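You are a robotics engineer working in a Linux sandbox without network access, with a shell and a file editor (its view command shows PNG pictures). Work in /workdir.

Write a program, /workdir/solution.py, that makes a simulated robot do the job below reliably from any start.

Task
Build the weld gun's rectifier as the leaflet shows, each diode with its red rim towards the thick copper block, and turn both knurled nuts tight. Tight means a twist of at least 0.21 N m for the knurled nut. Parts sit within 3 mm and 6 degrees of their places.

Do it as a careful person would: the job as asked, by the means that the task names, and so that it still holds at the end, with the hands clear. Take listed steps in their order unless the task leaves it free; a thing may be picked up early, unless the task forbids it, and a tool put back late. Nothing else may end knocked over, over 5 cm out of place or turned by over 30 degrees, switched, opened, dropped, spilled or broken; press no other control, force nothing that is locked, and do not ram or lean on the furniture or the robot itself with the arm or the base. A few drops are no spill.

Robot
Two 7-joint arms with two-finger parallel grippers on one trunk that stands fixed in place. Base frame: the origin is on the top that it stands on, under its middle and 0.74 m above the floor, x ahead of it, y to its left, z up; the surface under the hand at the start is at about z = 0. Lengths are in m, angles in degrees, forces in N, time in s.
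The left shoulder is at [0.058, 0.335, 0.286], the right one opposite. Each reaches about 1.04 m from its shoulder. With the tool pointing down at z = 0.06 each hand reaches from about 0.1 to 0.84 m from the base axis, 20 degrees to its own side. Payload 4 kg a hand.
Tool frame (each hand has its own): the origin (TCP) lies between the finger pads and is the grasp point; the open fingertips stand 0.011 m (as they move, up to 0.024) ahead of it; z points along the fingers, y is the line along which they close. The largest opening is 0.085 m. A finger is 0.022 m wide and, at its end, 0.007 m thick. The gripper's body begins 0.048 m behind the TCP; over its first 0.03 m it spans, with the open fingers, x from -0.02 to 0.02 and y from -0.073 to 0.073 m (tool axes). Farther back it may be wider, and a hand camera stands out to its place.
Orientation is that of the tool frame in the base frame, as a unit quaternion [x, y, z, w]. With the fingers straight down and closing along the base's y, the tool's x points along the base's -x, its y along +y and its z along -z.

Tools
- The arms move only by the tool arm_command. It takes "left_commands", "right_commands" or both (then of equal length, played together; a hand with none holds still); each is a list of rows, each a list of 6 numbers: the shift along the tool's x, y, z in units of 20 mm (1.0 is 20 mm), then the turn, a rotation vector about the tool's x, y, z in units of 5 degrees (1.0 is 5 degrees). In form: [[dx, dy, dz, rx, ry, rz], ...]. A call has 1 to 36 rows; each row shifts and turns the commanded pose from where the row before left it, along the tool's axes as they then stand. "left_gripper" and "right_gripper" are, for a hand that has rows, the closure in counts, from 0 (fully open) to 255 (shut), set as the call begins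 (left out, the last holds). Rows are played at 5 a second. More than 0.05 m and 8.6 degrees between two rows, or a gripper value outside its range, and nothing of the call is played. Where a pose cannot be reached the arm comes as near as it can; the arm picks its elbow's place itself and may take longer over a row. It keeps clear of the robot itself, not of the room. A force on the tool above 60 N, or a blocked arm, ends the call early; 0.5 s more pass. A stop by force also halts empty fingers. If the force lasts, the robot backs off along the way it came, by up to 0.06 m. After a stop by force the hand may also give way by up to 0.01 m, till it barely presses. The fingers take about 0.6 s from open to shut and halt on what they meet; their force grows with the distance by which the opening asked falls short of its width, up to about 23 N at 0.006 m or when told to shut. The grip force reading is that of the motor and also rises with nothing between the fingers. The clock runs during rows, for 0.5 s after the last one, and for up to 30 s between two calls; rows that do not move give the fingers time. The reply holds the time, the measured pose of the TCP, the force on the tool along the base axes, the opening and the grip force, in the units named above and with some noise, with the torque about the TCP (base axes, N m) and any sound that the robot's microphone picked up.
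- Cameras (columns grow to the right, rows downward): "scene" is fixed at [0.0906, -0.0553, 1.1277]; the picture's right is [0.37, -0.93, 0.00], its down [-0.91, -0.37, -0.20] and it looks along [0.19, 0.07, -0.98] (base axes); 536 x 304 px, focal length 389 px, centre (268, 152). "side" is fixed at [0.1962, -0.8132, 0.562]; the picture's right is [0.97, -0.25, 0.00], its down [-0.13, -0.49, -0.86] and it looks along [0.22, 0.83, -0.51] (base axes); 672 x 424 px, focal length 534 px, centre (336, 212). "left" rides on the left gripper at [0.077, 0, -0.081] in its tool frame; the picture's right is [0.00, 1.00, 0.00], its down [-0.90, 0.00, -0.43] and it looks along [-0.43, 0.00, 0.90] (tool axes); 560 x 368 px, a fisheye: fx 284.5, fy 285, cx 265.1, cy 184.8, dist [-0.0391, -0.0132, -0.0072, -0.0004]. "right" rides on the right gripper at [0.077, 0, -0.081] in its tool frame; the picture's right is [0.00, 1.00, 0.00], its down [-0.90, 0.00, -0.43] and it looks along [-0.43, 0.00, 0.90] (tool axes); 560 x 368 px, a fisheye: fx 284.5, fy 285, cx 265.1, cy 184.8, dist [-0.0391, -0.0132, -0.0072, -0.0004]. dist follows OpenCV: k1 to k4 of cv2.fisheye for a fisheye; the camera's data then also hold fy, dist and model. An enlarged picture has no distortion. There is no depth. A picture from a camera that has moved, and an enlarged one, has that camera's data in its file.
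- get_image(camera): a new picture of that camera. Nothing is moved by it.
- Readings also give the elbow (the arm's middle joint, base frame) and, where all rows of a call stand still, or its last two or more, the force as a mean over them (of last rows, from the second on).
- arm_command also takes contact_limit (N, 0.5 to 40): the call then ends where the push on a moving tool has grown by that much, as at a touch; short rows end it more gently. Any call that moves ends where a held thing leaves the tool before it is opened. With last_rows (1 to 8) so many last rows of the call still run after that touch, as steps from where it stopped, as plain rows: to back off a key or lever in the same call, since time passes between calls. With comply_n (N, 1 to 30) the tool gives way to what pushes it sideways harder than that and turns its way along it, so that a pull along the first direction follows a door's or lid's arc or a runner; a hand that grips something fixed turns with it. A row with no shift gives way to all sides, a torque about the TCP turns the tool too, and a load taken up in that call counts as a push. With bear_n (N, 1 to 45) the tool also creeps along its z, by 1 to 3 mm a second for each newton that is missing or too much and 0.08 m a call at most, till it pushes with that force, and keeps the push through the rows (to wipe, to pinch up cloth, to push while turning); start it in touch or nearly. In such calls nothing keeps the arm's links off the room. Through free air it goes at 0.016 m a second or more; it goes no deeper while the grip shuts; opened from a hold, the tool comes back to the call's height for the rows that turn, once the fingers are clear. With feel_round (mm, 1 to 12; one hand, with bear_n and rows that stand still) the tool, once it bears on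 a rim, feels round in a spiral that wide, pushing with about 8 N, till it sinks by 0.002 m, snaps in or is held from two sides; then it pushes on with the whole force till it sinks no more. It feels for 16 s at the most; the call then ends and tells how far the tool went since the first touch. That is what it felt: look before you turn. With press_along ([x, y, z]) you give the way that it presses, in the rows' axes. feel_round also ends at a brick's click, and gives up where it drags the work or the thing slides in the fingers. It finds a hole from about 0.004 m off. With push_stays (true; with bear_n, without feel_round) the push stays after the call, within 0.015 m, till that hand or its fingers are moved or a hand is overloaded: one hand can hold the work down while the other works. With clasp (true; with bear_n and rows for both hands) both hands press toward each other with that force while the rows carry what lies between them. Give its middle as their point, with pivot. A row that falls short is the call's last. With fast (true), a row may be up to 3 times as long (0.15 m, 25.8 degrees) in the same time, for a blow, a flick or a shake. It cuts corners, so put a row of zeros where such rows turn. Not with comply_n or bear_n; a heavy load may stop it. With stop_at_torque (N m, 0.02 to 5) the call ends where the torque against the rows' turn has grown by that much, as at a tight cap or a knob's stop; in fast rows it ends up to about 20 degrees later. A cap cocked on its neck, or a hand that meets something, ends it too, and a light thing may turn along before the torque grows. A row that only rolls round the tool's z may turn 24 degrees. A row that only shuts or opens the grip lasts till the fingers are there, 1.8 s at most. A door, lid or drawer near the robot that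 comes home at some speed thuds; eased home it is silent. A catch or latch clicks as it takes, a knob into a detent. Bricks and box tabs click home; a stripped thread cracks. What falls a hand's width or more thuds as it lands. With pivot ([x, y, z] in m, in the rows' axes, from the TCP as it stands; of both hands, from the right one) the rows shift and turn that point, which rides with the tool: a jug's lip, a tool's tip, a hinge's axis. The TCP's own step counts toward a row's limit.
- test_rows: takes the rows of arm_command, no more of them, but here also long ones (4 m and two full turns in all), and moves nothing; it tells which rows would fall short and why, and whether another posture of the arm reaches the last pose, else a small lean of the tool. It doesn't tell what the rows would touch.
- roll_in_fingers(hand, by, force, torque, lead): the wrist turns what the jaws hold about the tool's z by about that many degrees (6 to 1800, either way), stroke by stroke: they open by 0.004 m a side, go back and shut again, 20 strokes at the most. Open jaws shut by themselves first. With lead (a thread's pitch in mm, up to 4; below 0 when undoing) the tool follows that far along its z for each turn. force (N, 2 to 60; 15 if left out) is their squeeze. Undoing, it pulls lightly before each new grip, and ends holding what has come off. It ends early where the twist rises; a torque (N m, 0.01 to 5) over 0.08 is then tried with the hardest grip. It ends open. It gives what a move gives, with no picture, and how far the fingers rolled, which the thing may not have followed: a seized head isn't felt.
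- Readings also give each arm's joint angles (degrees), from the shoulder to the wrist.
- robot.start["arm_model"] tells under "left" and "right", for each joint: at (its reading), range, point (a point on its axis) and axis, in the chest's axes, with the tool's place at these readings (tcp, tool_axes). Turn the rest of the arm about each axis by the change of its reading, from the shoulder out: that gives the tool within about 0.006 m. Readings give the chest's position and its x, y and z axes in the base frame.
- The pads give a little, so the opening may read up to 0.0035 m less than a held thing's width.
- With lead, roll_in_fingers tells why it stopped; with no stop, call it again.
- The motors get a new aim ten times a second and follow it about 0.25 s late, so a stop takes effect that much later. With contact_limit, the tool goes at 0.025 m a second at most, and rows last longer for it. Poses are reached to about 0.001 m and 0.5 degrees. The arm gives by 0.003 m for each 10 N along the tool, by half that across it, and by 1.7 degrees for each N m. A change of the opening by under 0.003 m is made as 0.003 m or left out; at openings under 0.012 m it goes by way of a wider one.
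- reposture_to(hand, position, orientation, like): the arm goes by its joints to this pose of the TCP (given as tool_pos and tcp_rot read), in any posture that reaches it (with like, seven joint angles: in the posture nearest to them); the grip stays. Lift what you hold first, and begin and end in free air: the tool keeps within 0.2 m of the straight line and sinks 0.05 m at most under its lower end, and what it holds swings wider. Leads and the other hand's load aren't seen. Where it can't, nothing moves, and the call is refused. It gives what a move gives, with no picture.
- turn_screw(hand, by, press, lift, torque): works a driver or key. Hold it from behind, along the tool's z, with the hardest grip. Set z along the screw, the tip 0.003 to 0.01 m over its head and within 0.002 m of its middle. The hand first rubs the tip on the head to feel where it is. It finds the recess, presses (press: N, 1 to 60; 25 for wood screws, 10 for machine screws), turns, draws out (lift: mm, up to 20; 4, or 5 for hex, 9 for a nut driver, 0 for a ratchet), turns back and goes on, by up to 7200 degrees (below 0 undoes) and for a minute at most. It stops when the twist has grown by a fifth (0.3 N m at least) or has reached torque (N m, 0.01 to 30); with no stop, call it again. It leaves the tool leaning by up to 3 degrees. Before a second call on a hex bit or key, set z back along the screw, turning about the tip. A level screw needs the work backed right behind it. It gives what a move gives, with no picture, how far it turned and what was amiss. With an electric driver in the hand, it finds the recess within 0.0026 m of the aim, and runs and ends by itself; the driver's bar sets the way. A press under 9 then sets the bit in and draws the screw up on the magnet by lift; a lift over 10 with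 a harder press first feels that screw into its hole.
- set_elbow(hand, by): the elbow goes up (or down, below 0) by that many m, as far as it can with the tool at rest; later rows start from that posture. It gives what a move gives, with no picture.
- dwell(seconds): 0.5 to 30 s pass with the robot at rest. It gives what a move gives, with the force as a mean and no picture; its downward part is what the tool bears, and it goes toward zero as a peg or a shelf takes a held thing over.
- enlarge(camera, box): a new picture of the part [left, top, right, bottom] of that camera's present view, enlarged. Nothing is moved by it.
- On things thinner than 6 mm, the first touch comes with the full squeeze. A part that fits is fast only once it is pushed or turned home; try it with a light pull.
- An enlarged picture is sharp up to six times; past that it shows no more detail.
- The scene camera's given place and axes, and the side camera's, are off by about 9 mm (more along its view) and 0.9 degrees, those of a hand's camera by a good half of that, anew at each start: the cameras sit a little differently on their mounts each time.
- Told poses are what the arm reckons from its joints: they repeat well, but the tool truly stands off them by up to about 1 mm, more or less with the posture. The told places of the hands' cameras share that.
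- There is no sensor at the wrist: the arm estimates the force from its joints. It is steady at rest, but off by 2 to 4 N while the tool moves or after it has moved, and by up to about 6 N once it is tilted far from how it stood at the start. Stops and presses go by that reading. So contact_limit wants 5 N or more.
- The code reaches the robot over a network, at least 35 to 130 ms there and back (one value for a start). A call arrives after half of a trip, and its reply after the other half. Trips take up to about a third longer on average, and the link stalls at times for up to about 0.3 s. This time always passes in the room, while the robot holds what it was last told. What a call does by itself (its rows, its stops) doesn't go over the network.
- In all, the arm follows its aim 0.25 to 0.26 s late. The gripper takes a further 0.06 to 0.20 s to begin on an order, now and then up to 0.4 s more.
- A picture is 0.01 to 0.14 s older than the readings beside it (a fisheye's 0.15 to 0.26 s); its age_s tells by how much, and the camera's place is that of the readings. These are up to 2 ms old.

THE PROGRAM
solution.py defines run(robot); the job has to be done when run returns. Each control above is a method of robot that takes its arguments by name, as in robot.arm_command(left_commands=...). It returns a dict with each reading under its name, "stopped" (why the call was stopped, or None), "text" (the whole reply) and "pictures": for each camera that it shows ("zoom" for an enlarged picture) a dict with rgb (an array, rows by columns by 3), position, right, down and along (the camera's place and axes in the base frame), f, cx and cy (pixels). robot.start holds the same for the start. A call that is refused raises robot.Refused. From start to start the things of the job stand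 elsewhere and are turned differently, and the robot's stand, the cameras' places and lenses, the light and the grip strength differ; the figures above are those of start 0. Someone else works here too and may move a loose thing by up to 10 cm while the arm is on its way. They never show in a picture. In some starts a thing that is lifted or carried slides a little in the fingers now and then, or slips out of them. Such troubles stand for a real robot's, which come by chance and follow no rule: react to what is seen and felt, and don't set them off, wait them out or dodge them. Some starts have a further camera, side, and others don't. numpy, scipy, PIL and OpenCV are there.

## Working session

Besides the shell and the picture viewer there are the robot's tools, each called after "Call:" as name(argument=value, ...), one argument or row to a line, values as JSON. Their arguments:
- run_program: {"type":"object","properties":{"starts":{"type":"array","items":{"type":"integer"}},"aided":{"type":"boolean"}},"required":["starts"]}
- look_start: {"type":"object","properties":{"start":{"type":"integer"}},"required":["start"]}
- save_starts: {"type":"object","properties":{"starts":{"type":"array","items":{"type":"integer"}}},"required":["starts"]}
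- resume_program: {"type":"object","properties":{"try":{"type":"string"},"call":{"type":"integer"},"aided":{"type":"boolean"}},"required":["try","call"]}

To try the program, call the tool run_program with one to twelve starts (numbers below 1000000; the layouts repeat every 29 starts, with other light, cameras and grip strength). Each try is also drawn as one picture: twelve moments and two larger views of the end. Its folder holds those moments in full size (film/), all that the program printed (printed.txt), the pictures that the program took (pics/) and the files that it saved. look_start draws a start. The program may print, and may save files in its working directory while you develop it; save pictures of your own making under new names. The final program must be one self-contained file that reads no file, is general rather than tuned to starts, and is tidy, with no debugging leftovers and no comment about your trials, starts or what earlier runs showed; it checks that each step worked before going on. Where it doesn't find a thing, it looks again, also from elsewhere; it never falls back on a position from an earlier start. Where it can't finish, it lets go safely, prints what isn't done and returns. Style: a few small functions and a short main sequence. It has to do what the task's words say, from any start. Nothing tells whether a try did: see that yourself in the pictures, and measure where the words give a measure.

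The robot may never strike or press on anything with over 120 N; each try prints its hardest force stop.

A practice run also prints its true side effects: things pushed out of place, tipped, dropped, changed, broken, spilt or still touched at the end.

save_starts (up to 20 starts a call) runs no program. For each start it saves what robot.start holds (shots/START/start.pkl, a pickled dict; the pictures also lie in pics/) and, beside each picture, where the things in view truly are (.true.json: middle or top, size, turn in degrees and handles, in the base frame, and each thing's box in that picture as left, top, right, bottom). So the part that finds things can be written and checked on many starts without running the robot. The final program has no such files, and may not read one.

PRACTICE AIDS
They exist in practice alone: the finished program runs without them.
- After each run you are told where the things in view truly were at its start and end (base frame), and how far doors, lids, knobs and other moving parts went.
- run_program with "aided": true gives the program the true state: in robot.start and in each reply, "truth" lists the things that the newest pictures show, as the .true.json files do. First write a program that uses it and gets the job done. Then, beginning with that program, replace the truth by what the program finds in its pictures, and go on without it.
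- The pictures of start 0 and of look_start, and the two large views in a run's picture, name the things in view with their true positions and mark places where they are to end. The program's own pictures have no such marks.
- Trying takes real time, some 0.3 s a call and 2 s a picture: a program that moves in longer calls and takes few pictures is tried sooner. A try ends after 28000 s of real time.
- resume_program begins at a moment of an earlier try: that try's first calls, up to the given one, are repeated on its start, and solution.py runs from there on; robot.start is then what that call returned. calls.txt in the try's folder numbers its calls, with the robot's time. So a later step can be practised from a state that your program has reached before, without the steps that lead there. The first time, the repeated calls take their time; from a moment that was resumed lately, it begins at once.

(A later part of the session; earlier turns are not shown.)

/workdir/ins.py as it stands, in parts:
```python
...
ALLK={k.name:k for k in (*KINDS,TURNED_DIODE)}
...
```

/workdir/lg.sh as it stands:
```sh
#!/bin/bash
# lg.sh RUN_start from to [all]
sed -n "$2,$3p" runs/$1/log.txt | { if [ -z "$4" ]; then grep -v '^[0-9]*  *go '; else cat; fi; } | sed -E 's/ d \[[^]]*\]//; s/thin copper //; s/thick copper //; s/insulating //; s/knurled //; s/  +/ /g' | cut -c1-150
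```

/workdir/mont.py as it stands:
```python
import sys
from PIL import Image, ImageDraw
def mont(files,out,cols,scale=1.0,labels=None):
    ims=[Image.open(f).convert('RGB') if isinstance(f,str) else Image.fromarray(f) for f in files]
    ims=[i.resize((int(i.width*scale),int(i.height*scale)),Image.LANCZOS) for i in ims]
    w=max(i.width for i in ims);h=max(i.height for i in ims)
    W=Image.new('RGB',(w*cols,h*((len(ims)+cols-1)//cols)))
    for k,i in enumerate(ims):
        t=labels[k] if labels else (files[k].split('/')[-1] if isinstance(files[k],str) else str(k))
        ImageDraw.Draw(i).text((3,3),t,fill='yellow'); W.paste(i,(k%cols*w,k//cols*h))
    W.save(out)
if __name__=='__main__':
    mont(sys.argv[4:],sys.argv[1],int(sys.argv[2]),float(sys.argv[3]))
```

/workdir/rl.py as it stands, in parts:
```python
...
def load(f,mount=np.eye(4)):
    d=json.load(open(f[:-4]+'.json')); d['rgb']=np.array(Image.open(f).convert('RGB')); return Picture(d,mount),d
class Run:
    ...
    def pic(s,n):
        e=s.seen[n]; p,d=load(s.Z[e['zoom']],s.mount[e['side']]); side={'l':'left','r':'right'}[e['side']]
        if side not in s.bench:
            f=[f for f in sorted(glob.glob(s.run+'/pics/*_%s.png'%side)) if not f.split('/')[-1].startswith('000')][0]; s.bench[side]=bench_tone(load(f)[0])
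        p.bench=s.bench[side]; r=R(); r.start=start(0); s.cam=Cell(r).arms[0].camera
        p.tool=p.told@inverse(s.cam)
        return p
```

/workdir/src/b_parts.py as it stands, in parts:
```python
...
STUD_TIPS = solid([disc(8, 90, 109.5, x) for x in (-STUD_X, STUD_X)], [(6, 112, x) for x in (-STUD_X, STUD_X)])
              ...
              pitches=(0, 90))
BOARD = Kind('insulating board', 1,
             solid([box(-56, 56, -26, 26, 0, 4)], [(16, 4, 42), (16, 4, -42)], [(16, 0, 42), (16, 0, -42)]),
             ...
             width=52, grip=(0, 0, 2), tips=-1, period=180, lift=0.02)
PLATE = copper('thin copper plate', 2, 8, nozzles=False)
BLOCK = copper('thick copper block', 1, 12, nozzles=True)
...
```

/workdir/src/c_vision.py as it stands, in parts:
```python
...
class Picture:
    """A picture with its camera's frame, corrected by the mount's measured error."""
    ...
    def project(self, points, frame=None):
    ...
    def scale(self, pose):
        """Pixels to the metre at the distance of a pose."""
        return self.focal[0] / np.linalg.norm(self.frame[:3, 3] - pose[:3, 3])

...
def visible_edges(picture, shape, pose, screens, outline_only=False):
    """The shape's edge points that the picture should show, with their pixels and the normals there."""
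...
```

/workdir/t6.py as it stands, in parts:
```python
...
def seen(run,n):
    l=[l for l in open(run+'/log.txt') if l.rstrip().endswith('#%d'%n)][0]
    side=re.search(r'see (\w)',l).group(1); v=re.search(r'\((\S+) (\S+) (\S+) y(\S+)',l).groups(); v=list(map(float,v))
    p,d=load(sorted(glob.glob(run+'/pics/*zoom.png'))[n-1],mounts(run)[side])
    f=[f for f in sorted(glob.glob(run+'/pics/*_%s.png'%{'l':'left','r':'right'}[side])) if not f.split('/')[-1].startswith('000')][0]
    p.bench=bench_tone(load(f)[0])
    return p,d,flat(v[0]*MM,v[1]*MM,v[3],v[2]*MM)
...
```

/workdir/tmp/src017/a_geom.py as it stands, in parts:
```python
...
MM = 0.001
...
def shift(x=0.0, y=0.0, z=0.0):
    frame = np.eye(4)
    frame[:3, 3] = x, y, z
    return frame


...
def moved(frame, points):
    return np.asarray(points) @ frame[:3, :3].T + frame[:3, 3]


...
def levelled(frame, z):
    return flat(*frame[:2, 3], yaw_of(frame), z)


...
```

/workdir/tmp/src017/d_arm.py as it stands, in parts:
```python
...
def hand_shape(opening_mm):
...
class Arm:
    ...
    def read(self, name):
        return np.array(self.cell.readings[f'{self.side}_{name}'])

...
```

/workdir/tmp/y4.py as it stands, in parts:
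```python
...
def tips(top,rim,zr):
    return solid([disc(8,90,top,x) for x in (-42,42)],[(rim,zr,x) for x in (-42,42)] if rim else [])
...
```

```bash
cd /workdir && ./lg.sh 018_start113 1 3000 | awk '($1>=560 && $1<=640) || ($1>=1020 && $1<=1480)' | cut -c1-210 | head -70; grep -E "ROLL" runs/018_start113/log.txt | cut -c1-250
```

```text
564 see l plate (299.6 153.3 82.0 y12.2 t0.2) score 0.79 #121
568 low l (299.6 153.3 65.2 y12.2 t0.2) [-0.2 -0.4 -2.7] 
568 see l plate (299.4 153.1 65.2 y12.6 t0.1) score 0.80 #122
568 seat plate True 0.670 (299.4 153.1 65.2 y12.6 t0.1) [-0.2 -0.4 -2.7] 
573 see l plate (298.8 153.4 63.9 y12.6 t0.6) score 0.75 #123
573 PICK thrust puck right (173.5 217.8 24.0 y30.0 t0.0) lean 0 0.008 
589 see r thrust puck (175.5 217.0 -0.0 y30.0 t0.0) score 0.87 #124
591 see r thrust puck (175.7 216.8 -0.0 y30.0 t0.0) score 0.75 #125
601 grip r thrust puck 39.600 (175.6 216.5 23.7 y29.9 t0.5) [-1.4 0.6 0.8] 
603 see r thrust puck (175.3 216.1 29.5 y30.0 t1.4) score 0.87 #126
607 see r thrust puck (300.9 152.7 124.0 y57.2 t0.2) score 0.79 #127
607 see r tie plate (299.9 153.2 -0.1 y12.1 t0.0) score 0.37 #128
607 TROUBLE the tie plate is not where it was 
610 ASIDE 0 (320.0 40.0 0.0 y60.0 t0.0) (319.9 41.2 24.6 y59.9 t1.1) 
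621 low r (319.8 39.9 -1.1 y60.1 t0.2) [-0.2 -1.2 7.1] 
631 see r tie plate (299.9 153.9 -0.1 y12.6 t0.0) score 0.66 #129
631 PICK thrust puck right (320.0 40.0 24.0 y60.0 t0.0) lean 0 0.011 
640 see r thrust puck (319.8 40.8 -0.0 y60.0 t0.0) score 0.89 #130
1022 see l nut (205.8 -227.7 -0.0 y-75.0 t0.0) score 0.95 #174
1024 see l nut (206.1 -227.7 -0.0 y-75.0 t0.0) score 0.98 #175
1031 grip l nut 27.600 (205.8 -227.6 28.4 y-75.0 t0.2) [-1.2 -2.2 0.9] 
1033 see l nut (206.4 -227.0 29.0 y-75.0 t0.4) score 1.00 #176
1040 see l nut (339.9 163.6 124.8 y-32.4 t0.1) score 1.00 #177
1040 see l tie plate (298.9 153.0 -0.0 y12.4 t0.0) score 0.53 #178
1046 see l nut (339.8 162.2 116.4 y-32.8 t0.5) score 1.00 #179
1046 see l tie plate (299.1 153.1 -0.6 y12.3 t0.0) score 0.58 #180
1053 see l nut (340.0 162.1 106.8 y-32.9 t0.4) score 1.00 #181
1053 seat nut True 0.475 (340.0 162.1 106.8 y-32.9 t0.4) [-0.2 0.3 1.7] 
1091 ROLL None 600.000 (339.8 161.4 135.0 y87.1 t0.5) [-20.8 56.6 -91.9 121.8 60.3 74.2 175.4] 
1146 ROLL None 600.000 (339.7 161.5 134.7 y-153.2 t0.7) [-13.6 30.5 -61.1 122.3 37.5 47.6 82.4] 
1193 ROLL None 600.000 (339.7 161.2 134.3 y146.6 t1.3) [-19.8 39.8 -75.3 122.6 48.9 55.6 130.1] 
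1243 ROLL None 600.000 (339.5 162.3 136.5 y86.6 t1.1) [-21.2 56.6 -92.7 122.3 60.7 74.4 175.4] 
1272 ROLL the grip shut on nothing 119.000 (340.0 162.3 140.6 y-174.5 t1.0) [-18.2 34.9 -70.2 121.9 43.2 52.8 97.4] 
1274 ROLL the jaws are shut, and hold nothing 0.000 (340.0 162.2 140.6 y-174.5 t1.0) [-18.2 34.9 -70.2 121.9 43.2 52.8 97.3] 
1274 TROUBLE a nut does not get tight 
1299 INSPECT nut [340.71 161.7 50. ] 0.434 (335.1 164.9 101.8 y39.7 t29.1) #182
1324 INSPECT nut [296. 188. 10.] 0.000 (338.6 162.4 106.6 y12.3 t1.5) #183
1347 INSPECT nut [292. 128. 10.] 0.440 (340.7 163.6 105.1 y12.3 t0.6) #184
1368 INSPECT nut [220. 132. 10.] 0.081 (281.3 102.8 50.2 y133.0 t85.8) #185
1398 INSPECT nut [324. 152. 10.] 0.616 (338.8 161.7 100.5 y45.1 t7.8) #186
1409 see l tie plate (299.4 153.1 -0.1 y12.2 t0.0) score 0.64 #187
1409 PICK nut left (342.5 162.2 127.9 y22.4 t7.8) lean 0 0.004 
1416 see l nut (338.8 161.4 98.9 y22.4 t7.1) score 0.68 #188
1418 see l nut (338.9 161.3 99.2 y22.4 t6.9) score 0.60 #189
1427 grip l nut 28.000 (342.3 161.9 127.0 y22.3 t7.2) [-0.5 -1.5 0.3] 
1428 TROUBLE the nut did not come up 
1443 INSPECT nut [338.67 161.2 50. ] 0.452 (344.9 163.2 100.5 y95.5 t21.5) #190
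1456 see l tie plate (299.4 153.3 -0.1 y12.3 t0.0) score 0.64 #191
1456 PICK nut left (338.5 161.7 130.1 y12.8 t1.5) lean -20 0.007 
1469 see l nut (346.9 163.9 101.3 y12.8 t21.5) score 0.57 #192
1471 see l nut (346.4 163.3 101.3 y12.8 t21.6) score 0.48 #193
1478 grip l nut 27.600 (340.0 161.7 131.1 y12.6 t1.2) [ 0.7 -2.4 1.2] 
1479 TROUBLE the nut did not come up 
867 ROLL None 600.000 (258.7 145.2 132.1 y11.7 t2.4) [ 72.8  38.9   9.1  84.5  -6.   59.4 -50.8] 
914 ROLL None 600.000 (258.5 145.0 129.9 y-48.4 t2.7) [  77.9   39.8   17.7   84.6  -12.3   60.2 -105.9] 
960 ROLL None 600.000 (259.0 145.3 127.2 y-108.6 t2.7) [  84.4   41.7   30.1   85.   -22.2   62.1 -157.9] 
1001 ROLL the twist at the wrist rose to the torque asked for 340.000 (258.7 144.6 125.9 y-106.2 t2.4) [  83.7   41.2   28.7   85.6  -21.2   61.1 -156.2] 
1091 ROLL None 600.000 (339.8 161.4 135.0 y87.1 t0.5) [-20.8  56.6 -91.9 121.8  60.3  74.2 175.4] 
1146 ROLL None 600.000 (339.7 161.5 134.7 y-153.2 t0.7) [-13.6  30.5 -61.1 122.3  37.5  47.6  82.4] 
1193 ROLL None 600.000 (339.7 161.2 134.3 y146.6 t1.3) [-19.8  39.8 -75.3 122.6  48.9  55.6 130.1] 
1243 ROLL None 600.000 (339.5 162.3 136.5 y86.6 t1.1) [-21.2  56.6 -92.7 122.3  60.7  74.4 175.4] 
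1272 ROLL the grip shut on nothing 119.000 (340.0 162.3 140.6 y-174.5 t1.0) [-18.2  34.9 -70.2 121.9  43.2  52.8  97.4] 
1274 ROLL the jaws are shut, and hold nothing 0.000 (340.0 162.2 140.6 y-174.5 t1.0) [-18.2  34.9 -70.2 121.9  43.2  52.8  97.3] 
1857 ROLL the twist at the wrist rose to the torque asked for 265.000 (258.1 144.5 125.7 y-11.6 t0.2) [ 74.   38.   11.   87.9  -8.2  55.  -72.2] 
1932 ROLL None 600.000 (340.4 161.4 128.8 y6.8 t0.6) [ 62.   43.6   2.7  75.4  -1.4  60.9 -52.5] 
1987 ROLL None 600.000 (340.5 161.7 128.2 y-52.3 t0.8) [  69.2   44.1   15.9   75.7  -11.5   61.8 -104.4] 
2041 ROLL None 600.000 (340.8 160.2 127.6 y-112.4 t0.7) [  76.6   45.8   30.6   76.4  -23.3   63.9 -156. ] 
2104 ROLL None 600.000 (341.1 161.0 125.8 y8.4 t1.0) [ 60.4  43.9  -0.4  75.5   1.4  60.7 -52.9] 
2158 ROLL None 600.000 (341.0 161.1 124.0 y-50.6 t1.3) [  68.6   44.5   14.6   75.6  -10.1   61.5 -103.6] 
2213 ROLL None 600.000 (341.3 160.9 123.9 y-109.7 t1.1) [  75.9   46.3   29.2   75.7  -21.9   64.  -154.4] 
```

```bash
cd /workdir && grep -v "^[0-9]* *go " runs/018_start121/log.txt | awk '$1>=228 && $1<=425' | sed -E 's/insulating //; s/  +/ /g' | cut -c1-150 | head -64
```

```text
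232 see r board (429.2 249.5 14.1 y90.1 t0.0) d [0.5 0.8 0.1 | -0.0 -0.0 0.2] score 0.96 #65
234 see r board (429.3 249.6 14.1 y90.1 t0.0) d [0.2 -0.0 0.1 | -0.0 0.0 0.0] score 0.99 #66
244 grip r board 51.900 (429.3 249.3 33.0 y90.2 t0.2) [ 1.9 -0.5 2. ] 
246 see r board (428.3 249.6 34.6 y90.4 t0.2) d [-0.4 0.6 0.5 | 0.2 0.1 0.3] score 0.95 #67
251 see r board (344.8 46.6 125.0 y1.7 t0.1) d [0.3 -1.0 0.6 | 0.1 0.0 -0.1] score 0.94 #68
251 see r tie plate (344.0 49.0 0.0 y0.3 t0.0) d [0.3 1.1 0.0 | 0.0 0.0 -1.1] score 0.73 #69
260 see r board (344.4 48.1 92.7 y0.6 t0.3) d [-0.2 -0.2 -0.1 | -0.0 -0.1 0.1] score 0.93 #70
260 see r tie plate (344.1 49.0 0.1 y0.1 t0.0) tips d [0.1 -0.0 0.1 | 0.0 0.0 -0.2] score 0.80 #71
266 see r board (344.4 49.6 84.7 y0.1 t6.0) d [0.1 0.2 0.7 | 0.1 5.4 -0.1] score 0.92 #72
266 see r board (344.3 49.6 84.7 y0.0 t6.0) d [-0.1 -0.0 -0.0 | 0.0 0.0 -0.0] score 0.91 #73
266 seat board False 72.172 (344.3 49.6 84.7 y0.0 t6.0) [-0.2 -2. 6.4] 
268 see r board (344.2 49.2 91.2 y-0.0 t5.6) d [0.2 -0.1 0.2 | 0.1 0.1 -0.0] score 0.91 #74
268 see r tie plate (344.4 49.0 0.1 y0.0 t0.0) tips d [0.2 -0.0 0.1 | 0.0 0.0 -0.1] score 0.77 #75
276 see r board (345.1 49.2 85.1 y-0.1 t5.3) d [0.3 -0.1 0.9 | 0.1 5.0 0.0] score 0.87 #76
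276 see r board (345.1 49.2 85.1 y-0.1 t5.4) d [0.0 0.0 0.0 | 0.0 0.1 0.0] score 0.90 #77
276 seat board False 72.608 (345.1 49.2 85.1 y-0.1 t5.4) [ 0.4 -1.5 7.2] 
278 see r board (344.6 48.8 90.8 y-0.1 t5.3) d [0.1 0.1 -0.1 | 0.1 0.1 -0.0] score 0.85 #78
278 see r tie plate (344.3 48.9 -0.0 y0.2 t0.0) tips d [-0.0 -0.1 -0.0 | 0.0 -0.0 0.2] score 0.67 #79
285 see r board (345.1 48.6 83.4 y0.0 t6.6) d [-0.4 0.1 0.7 | 0.0 6.7 -0.0] score 0.92 #80
285 see r board (345.1 48.6 83.4 y0.0 t6.9) d [-0.0 0.0 -0.1 | 0.1 0.3 -0.0] score 0.91 #81
285 seat board False 70.868 (345.1 48.6 83.4 y0.0 t6.9) [ 1.5 -0.6 5.8] 
286 see r board (345.6 48.7 92.6 y-0.0 t6.9) d [0.1 -0.4 0.8 | 0.0 0.2 -0.0] score 0.86 #82
286 see r tie plate (344.2 49.0 0.2 y0.2 t0.0) tips d [-0.1 0.0 0.2 | -0.0 -0.0 0.0] score 0.81 #83
295 see r board (343.8 49.8 83.2 y-0.3 t7.6) d [-0.4 0.1 0.4 | -0.0 7.5 -0.3] score 0.93 #84
295 see r board (343.9 49.8 83.1 y-0.3 t8.0) d [0.1 -0.0 -0.0 | 0.0 0.4 -0.0] score 0.91 #85
295 seat board False 70.649 (343.9 49.8 83.1 y-0.3 t8.0) [-0.2 -2.6 6.6] 
297 see r board (343.6 49.6 91.8 y-0.3 t8.2) d [0.1 0.2 0.0 | 0.0 0.2 0.0] score 0.91 #86
297 see r tie plate (343.8 48.8 -0.0 y0.2 t0.0) tips d [-0.4 -0.1 -0.0 | 0.0 0.0 -0.0] score 1.00 #87
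302 see r board (344.2 50.0 84.4 y0.4 t5.7) d [0.0 0.0 1.2 | -0.0 5.3 -0.1] score 0.89 #88
302 see r board (344.2 49.9 84.4 y0.4 t5.9) d [-0.0 -0.0 0.0 | -0.0 0.2 -0.0] score 0.87 #89
302 seat board False 71.878 (344.2 49.9 84.4 y0.4 t5.9) [ 0.4 -2.1 5.5] 
304 see r board (343.3 49.2 91.8 y0.5 t5.7) d [-0.2 -0.2 0.7 | 0.0 0.1 -0.0] score 0.89 #90
304 see r tie plate (343.9 49.1 0.2 y0.2 t0.0) tips d [0.0 0.2 0.2 | -0.0 -0.0 0.1] score 0.92 #91
309 see r board (343.5 48.9 81.8 y-0.0 t5.0) d [-0.5 0.6 -0.8 | -0.2 4.9 -0.4] score 0.84 #92
309 see r board (343.4 48.6 82.3 y0.4 t6.0) d [-0.1 -0.3 0.6 | 0.1 1.0 0.4] score 0.95 #93
309 seat board False 69.848 (343.4 48.6 82.3 y0.4 t6.0) [-0.2 -1.3 4. ] 
310 see r board (343.9 48.1 93.2 y0.3 t6.9) d [0.7 -0.2 0.9 | 0.1 1.2 -0.1] score 0.86 #94
310 see r tie plate (343.7 48.9 -0.0 y0.2 t0.0) tips d [-0.2 -0.1 -0.0 | 0.0 -0.0 -0.0] score 0.91 #95
319 see r board (344.2 50.3 83.1 y-0.1 t4.6) d [-0.7 -0.1 -0.1 | 0.1 4.6 0.1] score 0.89 #96
319 see r board (344.3 50.3 83.2 y-0.1 t4.9) d [0.1 0.1 0.1 | 0.1 0.3 -0.0] score 0.95 #97
319 seat board False 70.690 (344.3 50.3 83.2 y-0.1 t4.9) [ 3.2 -1.7 5.9] 
320 see r board (343.8 50.2 92.2 y-0.1 t4.9) d [0.1 0.0 0.3 | 0.1 0.2 -0.0] score 0.93 #98
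320 see r tie plate (343.5 48.9 -0.0 y0.2 t0.0) tips d [-0.2 -0.0 -0.0 | 0.0 -0.0 -0.0] score 0.88 #99
326 see r board (342.5 48.0 82.2 y-0.1 t0.1) d [0.2 0.1 0.3 | 0.0 -0.2 -0.1] score 0.95 #100
328 low r (342.9 48.4 70.0 y-0.1 t0.4) [ 0.8 -0.8 1.9] 
328 see r board (342.7 48.5 70.3 y-0.2 t0.8) d [-0.2 0.1 0.2 | -0.2 1.2 -0.2] score 0.89 #101
328 seat board True 57.783 (342.7 48.5 70.3 y-0.2 t0.8) [ 0.8 -0.8 1.9] 
330 see r board (342.8 48.4 93.8 y-0.3 t1.1) d [0.4 0.3 0.2 | -0.0 -0.0 0.1] score 0.82 #102
330 see r tie plate (343.3 48.9 -0.1 y0.2 t0.0) tips d [-0.1 0.0 -0.1 | -0.0 -0.0 0.0] score 0.80 #103
338 see r board (344.8 47.4 81.7 y0.3 t0.1) d [-0.3 -0.4 0.3 | -0.1 -0.1 0.0] score 0.88 #104
340 low r (344.5 47.8 72.7 y0.3 t0.1) [ 1.9 -1.1 0.6] 
340 see r board (344.5 47.9 72.4 y0.3 t0.1) d [-0.0 0.1 -0.3 | -0.0 0.0 0.0] score 0.90 #105
340 seat board True 59.905 (344.5 47.9 72.4 y0.3 t0.1) [ 1.9 -1.1 0.6] 
342 see r board (344.5 48.0 93.0 y-0.1 t0.1) d [0.3 -0.1 0.0 | 0.0 0.1 -0.1] score 0.87 #106
342 see r tie plate (343.4 48.8 -0.0 y0.2 t0.0) tips d [0.1 -0.1 -0.0 | 0.0 0.0 -0.0] score 0.81 #107
349 see r board (342.3 50.5 88.2 y0.4 t0.1) d [-0.1 0.2 0.3 | 0.1 0.5 0.1] score 0.84 #108
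349 seat board True 75.731 (342.3 50.5 88.2 y0.4 t0.1) [ 1.9 -1.7 2.1] 
350 TROUBLE the board does not go down to its place 
352 ASIDE 65 (320.0 -40.0 0.0 y180.0 t0.0) (286.5 -40.5 62.1 y-179.2 t19.4) 
365 low r (288.1 -39.8 51.6 y-179.5 t65.0) [-1.5 -1.2 3.9] 
372 see r tie plate (344.8 47.7 -0.2 y0.9 t0.0) d [1.3 -1.2 -0.2 | 0.0 -0.0 0.8] score 0.79 #109
372 PICK board right (320.0 -40.0 21.5 y-0.0 t0.0) lean 0 0.010 
380 see r board (301.2 -41.8 -0.2 y-0.7 t0.0) d [-18.8 -1.8 -0.2 | 0.0 -0.0 -0.7] score 0.79 #110
382 see r board (301.1 -41.4 -0.1 y-0.6 t0.0) d [-0.1 0.4 -0.1 | -0.0 -0.0 0.1] score 0.92 #111
```

```bash
cd /workdir && grep -v "^[0-9]* *go " runs/018_start115/log.txt | awk '$1>=395 && $1<=640' | sed -E 's/thin copper //; s/  +/ /g' | grep -E "tips|seat|low|grip|PICK|TROUB|ASIDE" | cut -c1-150 | head -50
```

```text
396 low r (663.4 -156.2 86.3 y-7.7 t0.3) [ 0.1 -0.2 1.3] 
396 seat insulating board True 73.711 (663.3 -156.2 86.2 y-7.7 t0.4) [ 0.1 -0.2 1.3] 
397 see r tie plate (662.5 -156.0 0.2 y172.3 t0.0) tips d [0.7 0.2 0.2 | -0.0 -0.0 -0.0] score 0.58 #124
409 low r (662.4 -155.8 12.0 y-7.6 t0.2) [-2.8 -1.3 8.1] 
409 seat insulating board True -0.329 (662.2 -156.0 12.2 y-7.6 t0.2) [-2.8 -1.3 8.1] 
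414 PICK plate right (212.4 67.3 17.6 y-77.2 t0.0) lean 0 0.009 
436 grip r plate 72.000 (212.7 67.1 17.7 y-77.2 t0.1) [ 0.4 -0.9 0.9] 
454 see r tie plate (663.9 -156.8 -0.0 y171.8 t0.0) tips d [-0.9 1.0 -0.0 | 0.0 0.0 -0.2] score 0.51 #134
459 seat plate True 69.864 (664.2 -156.6 86.4 y171.7 t0.3) [ 1.4 -1.9 -0.6] 
460 see r tie plate (663.7 -156.8 -0.3 y171.8 t0.0) tips d [0.2 -0.1 -0.3 | 0.0 0.0 -0.0] score 0.57 #137
469 seat plate True 70.095 (663.5 -156.8 86.6 y172.0 t0.3) [ 1.5 -0.5 -1. ] 
470 see r tie plate (663.7 -156.9 -0.2 y171.8 t0.0) tips d [0.0 0.1 -0.2 | -0.0 0.0 -0.0] score 0.54 #140
477 seat plate True 70.126 (663.2 -156.5 86.6 y171.7 t0.3) [-0.1 -0.7 -1.4] 
478 see r tie plate (663.5 -156.7 -0.5 y171.7 t0.0) tips d [0.2 -0.1 -0.5 | 0.0 0.0 -0.1] score 0.55 #143
485 seat plate True 70.048 (665.1 -157.0 86.5 y171.6 t0.4) [ 0.7 -1. 1.4] 
486 see r tie plate (664.0 -157.0 -0.1 y171.8 t0.0) tips d [-0.6 0.1 -0.1 | -0.0 0.0 0.1] score 0.58 #146
494 seat plate True 69.934 (664.3 -157.9 86.4 y172.2 t0.4) [ 0.9 -1.5 0.7] 
496 see r tie plate (663.7 -157.0 -0.3 y171.8 t0.0) tips d [0.3 0.0 -0.3 | -0.0 0.0 0.0] score 0.51 #149
500 seat plate True 69.849 (664.1 -155.6 86.3 y171.8 t0.4) [ 0.6 -1.7 -0.7] 
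502 see r tie plate (663.7 -156.4 -0.2 y172.2 t0.0) tips d [0.1 -0.5 -0.2 | -0.0 0.0 0.4] score 0.54 #152
506 seat plate True 70.053 (662.9 -156.8 86.6 y172.3 t0.2) [ 1.4 -0.8 -0.1] 
508 see r tie plate (662.5 -156.4 -0.1 y172.2 t0.0) tips d [1.2 0.1 -0.1 | -0.0 0.0 0.0] score 0.54 #155
515 seat plate True 69.795 (663.7 -154.9 86.3 y172.0 t0.3) [-0.7 -1.9 -1.3] 
516 see r tie plate (662.4 -156.2 -0.2 y172.2 t0.0) tips d [0.1 -0.2 -0.2 | 0.0 0.0 0.0] score 0.57 #158
526 low r (660.8 -154.9 78.0 y172.4 t1.9) [-0.3 -1.4 -2.5] 
526 seat plate False 61.421 (661.6 -154.4 77.9 y172.5 t9.3) [-0.3 -1.4 -2.5] 
528 see r tie plate (663.4 -156.9 -0.2 y171.8 t0.0) tips d [-1.1 0.6 -0.2 | 0.0 0.0 -0.4] score 0.67 #162
536 seat plate True 69.634 (663.7 -158.2 86.1 y171.6 t0.8) [-0.9 -1.4 -2.1] 
538 TROUBLE the plate does not go down to its place 
539 ASIDE 0 (320.0 -40.0 0.0 y90.0 t0.0) (307.5 -42.2 19.1 y-89.9 t8.4) 
555 low r (320.1 -39.5 -1.8 y89.8 t0.3) [ 0.5 -1.5 -1.9] 
568 PICK plate right (308.0 -40.0 17.6 y-90.0 t0.0) lean 0 0.009 
589 grip r plate 72.000 (308.9 -39.6 17.1 y-89.7 t0.5) [ 0.5 -1.6 1.3] 
606 see r tie plate (664.1 -156.1 -0.1 y173.0 t0.0) tips d [-0.8 -0.7 -0.1 | -0.0 0.0 0.3] score 0.51 #171
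611 seat plate True 69.991 (664.4 -155.8 86.5 y173.2 t0.2) [ 1. -1.6 -0.1] 
612 see r tie plate (663.9 -155.9 -0.3 y172.8 t0.0) tips d [0.2 -0.1 -0.3 | 0.0 0.0 -0.2] score 0.54 #174
621 seat plate True 69.900 (663.1 -155.2 86.4 y172.9 t0.2) [-1. -1.3 0. ] 
622 see r tie plate (663.7 -156.1 -0.2 y172.8 t0.0) tips d [0.2 0.2 -0.2 | -0.0 0.0 -0.0] score 0.55 #177
636 low r (662.3 -155.6 15.9 y173.1 t0.4) [ 1.3 -0.9 -1.6] 
636 seat plate True -0.756 (662.4 -155.8 15.7 y173.1 t0.4) [ 1.3 -0.9 -1.6] 
```

```bash
cd /workdir && python3 mont.py tmp/o.png 3 1.0 runs/018_start121/see0{71,72,79}.jpg runs/018_start115/see{137,138,162}.jpg; python3 -c "
from PIL import Image; print(Image.open('/workdir/tmp/o.png').size)"
```

```text
(1680, 1120)
```

View /workdir/tmp/o.png

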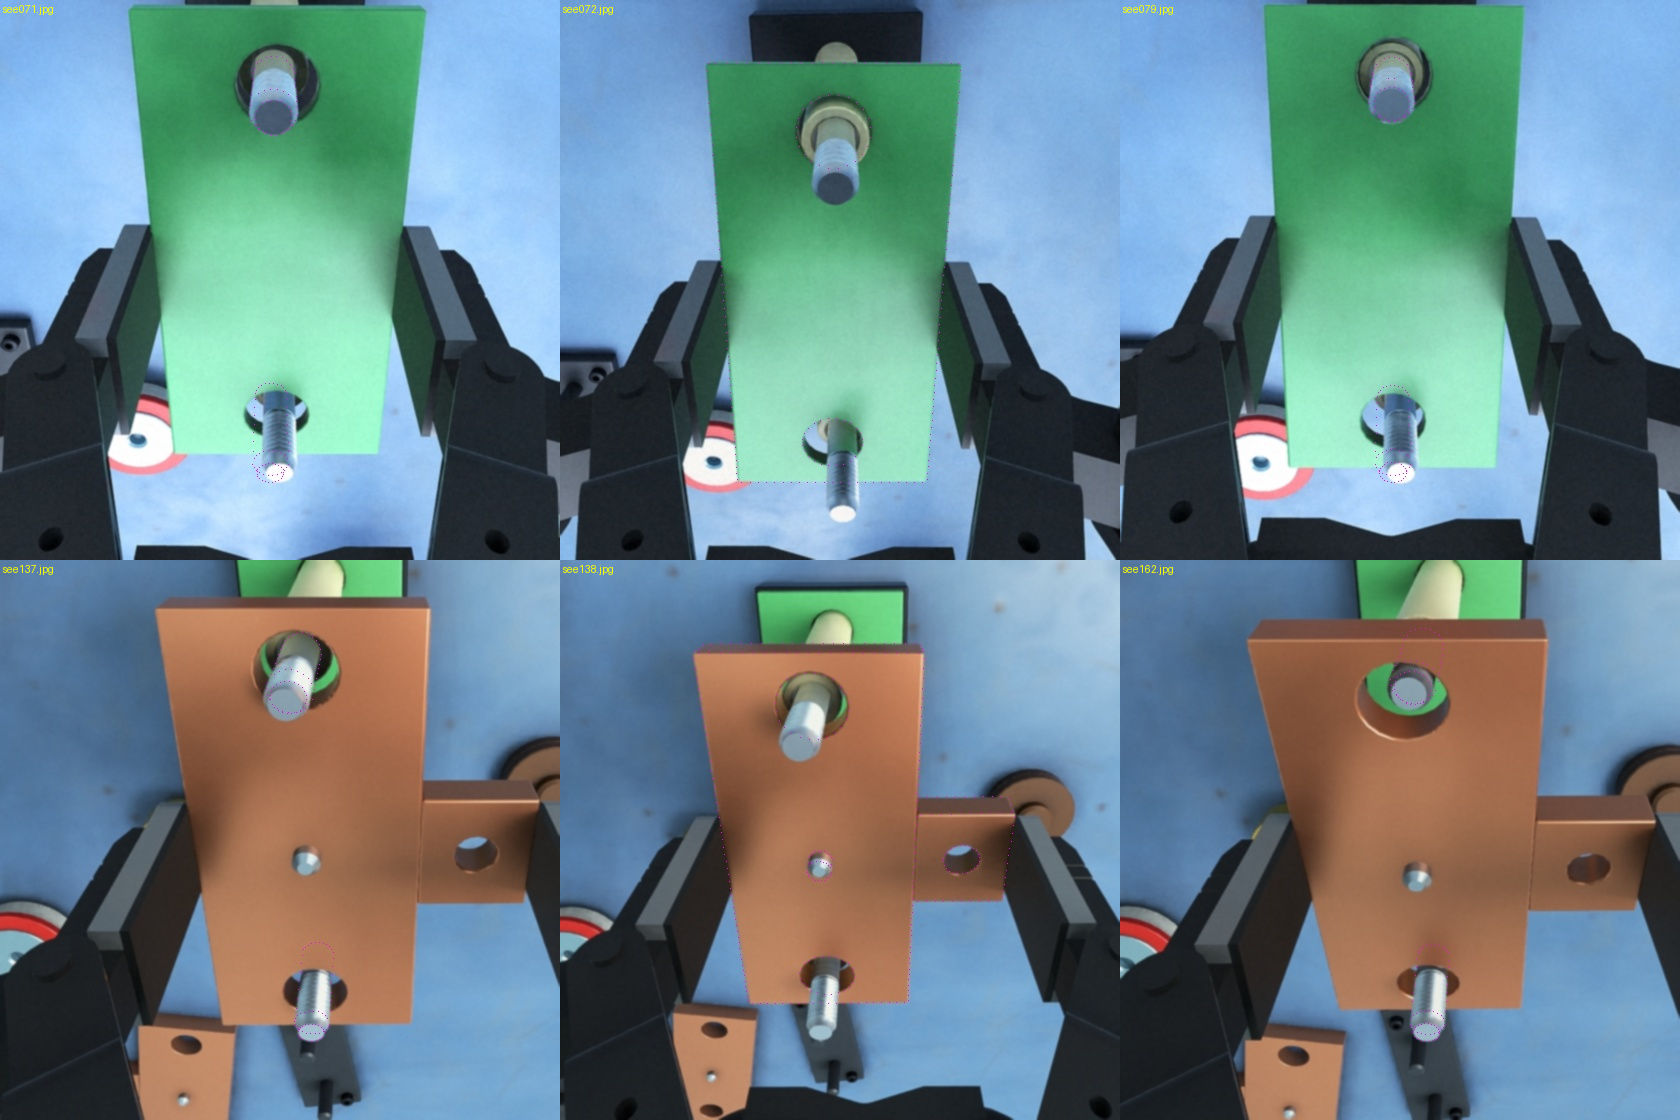

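```bash
cd /workdir && cat > tmp/w1.py <<'E'
exec(open('/workdir/rl.py').read())
import os
if not os.path.exists('tmp/tips.pkl'):
    data=[]
    for run in sorted(glob.glob('runs/018*')):
        r=Run(run[5:])
        for n,e in r.seen.items():
            if 'tips d' in r.L[e['line']]:
                p=r.seen[n-1]; pic=r.pic(n); nxt=r.seen.get(n+1)
                data.append(dict(run=run[14:],n=n,pic=dict(vars(pic),smooth=pic.smooth.astype(np.float16)),prior=levelled(e['pose'],0),kind=p['kind'].name,load=p['pose'],tilt=p['tilt'],ok=nxt['pose'][2,3]<.084 and nxt['tilt']<3.5,after=nxt['pose']))
    pickle.dump(data,open('tmp/tips.pkl','wb'))
data=pickle.load(open('tmp/tips.pkl','rb'))
for d in data:
    p=Picture.__new__(Picture); vars(p).update(d['pic']); p.smooth=p.smooth.astype(np.float32); k=ALLK[d['kind']]
    p.screens=[(k.shape,d['load']),(hand_shape(k.width),p.tool)]; d['pic']=p
def crop(p,pose,x,shape=None,at=None,h=200,r=.011):
    c=p.project(moved(pose,[x*MM,0,.107])); r=r*p.scale(shift(*moved(pose,[x*MM,0,.107]))); k=h/(2*r)
    M=np.array([[k,0,-(c[0]-r)*k],[0,k,-(c[1]-r)*k]]); im=cv2.warpAffine(p.smooth.clip(0,255).astype(np.uint8),M,(h,h),flags=cv2.INTER_CUBIC)
    if shape is not None:
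        for u in visible_edges(p,shape,at,p.screens)[1]: cv2.circle(im,tuple(int(v+.5) for v in u*k+M[:,2]),1,(255,0,255),-1)
    return im
if __name__=='__main__' and len(sys.argv)>1:
    print(len(data),sum(d['ok'] for d in data))
    for run in sorted({d['run'] for d in data}): print(run,' '.join(d['kind'].split()[-1][:2]+('+' if d['ok'] else '-') for d in data if d['run']==run))
    sel=[data[i] for i in np.linspace(0,len(data)-1,16).astype(int)]
    ims=[np.hstack([crop(d['pic'],d['prior'],x,STUD_TIPS,d['prior']) for x in (-42,42)]) for d in sel]
    cv2.imwrite('tmp/o.png',np.vstack([np.hstack(ims[i:i+4]) for i in range(0,16,4)])[...,::-1])
E
python3 tmp/w1.py go
```

```text
Traceback (most recent call last):
  File "/workdir/tmp/w1.py", line 10, in <module>
    data.append(dict(run=run[14:],n=n,pic=dict(vars(pic),smooth=pic.smooth.astype(np.float16)),prior=levelled(e['pose'],0),kind=p['kind'].name,load=p['pose'],tilt=p['tilt'],ok=nxt['pose'][2,3]<.084 and nxt['tilt']<3.5,after=nxt['pose']))
                                                                                                                                                                                ~~~^^^^^^^^
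TypeError: 'NoneType' object is not subscriptable
```

View /workdir/tmp/o.png

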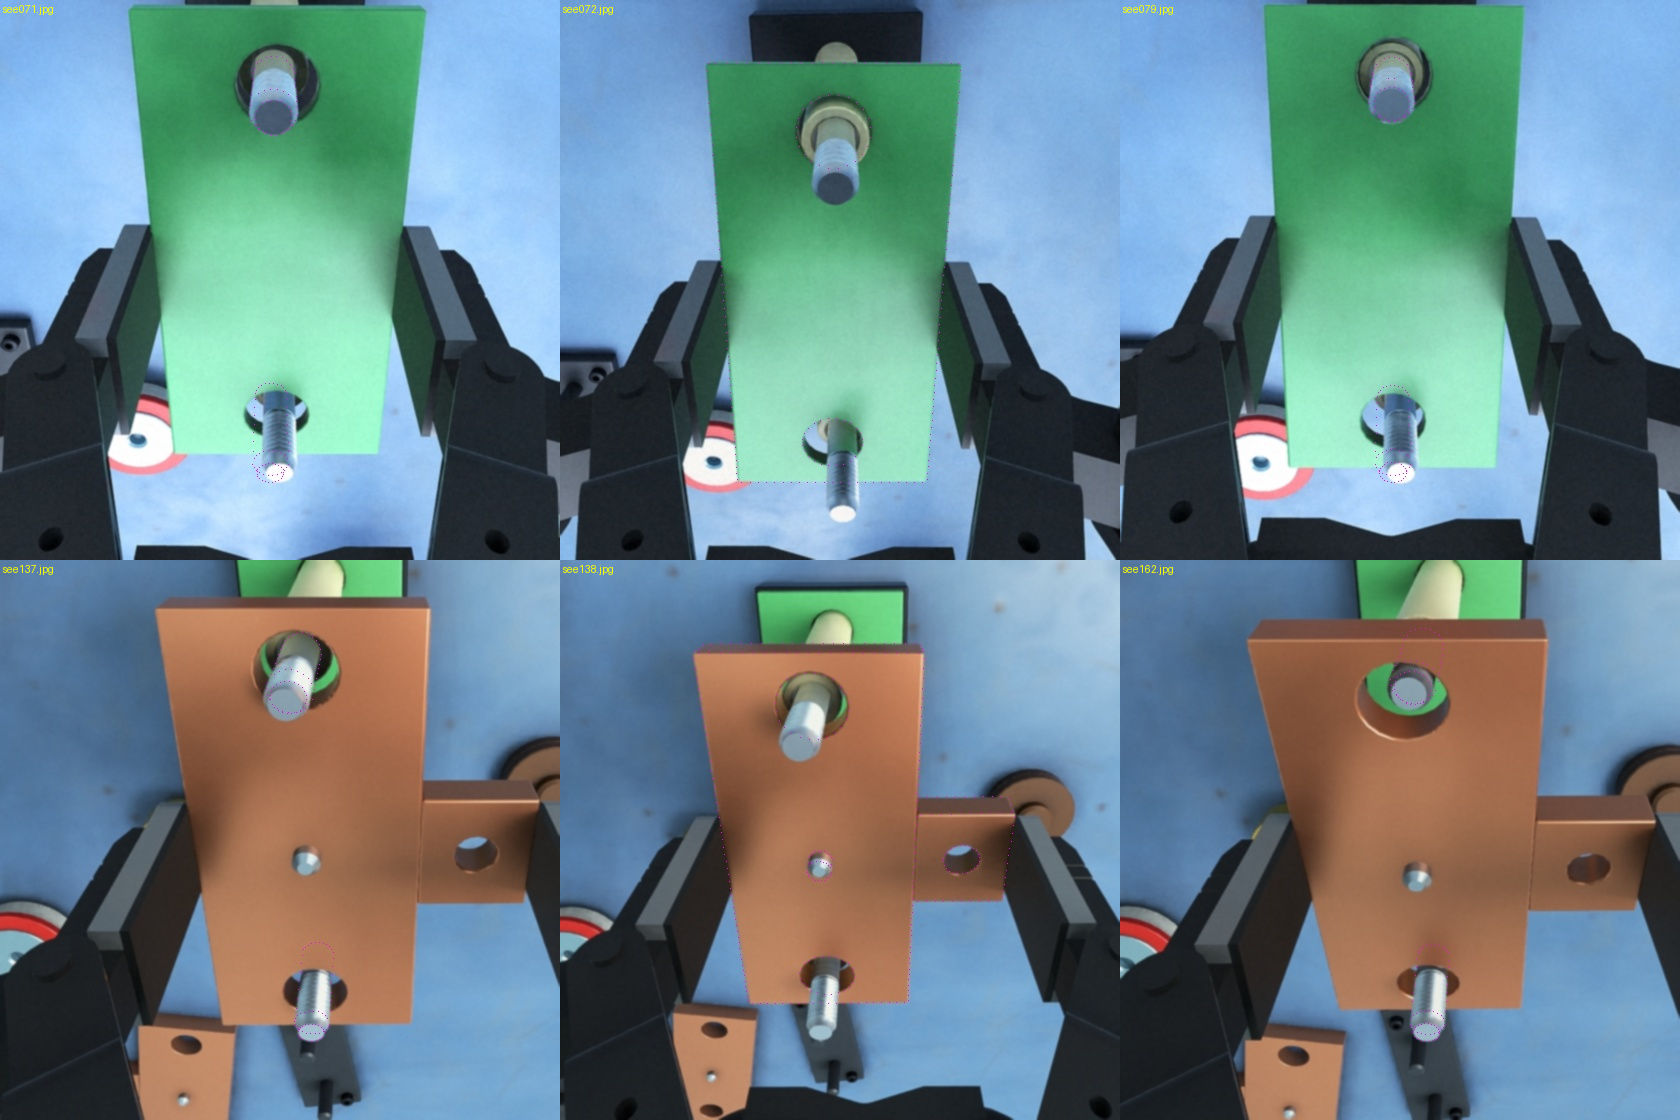

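```bash
cd /workdir && sed -i 's/nxt=r.seen.get(n+1)/nxt=r.seen.get(n+1,p)/' tmp/w1.py && python3 tmp/w1.py go && cp tmp/o.png tmp/o2.png
```

```text
103 46
110 bo+ pl+ bl+ pl- pl- pl+
111 bo+ pl+ bl+ pl- pl+
112 bo+ pl- pl+ bl- bl+ pl+
113 bo+ pl+ bl+ pl+
114 bo- bo+ pl- pl- pl- pl+ bl+
115 bo- bo+ pl- pl- pl- pl- pl- pl- pl- pl- pl- pl- pl- pl- pl+ bl- bl- bl- bl- bl- bl+ pl- pl- pl- pl- pl- pl- pl- pl- pl- pl- pl- pl- pl+
116 bo+ pl+ bl+ pl+
117 bo+ pl+ bl+ pl+
118 bo+ pl+ bl- bl- bl- bl- bl- bl- bl- bl- bl- bl+ pl+
119 bo+ pl+ bl+ pl+
120 bo+ pl+ bl+ pl+
121 bo- bo- bo- bo- bo- bo- bo- bo+ bo+ bo- bo- bo+
```

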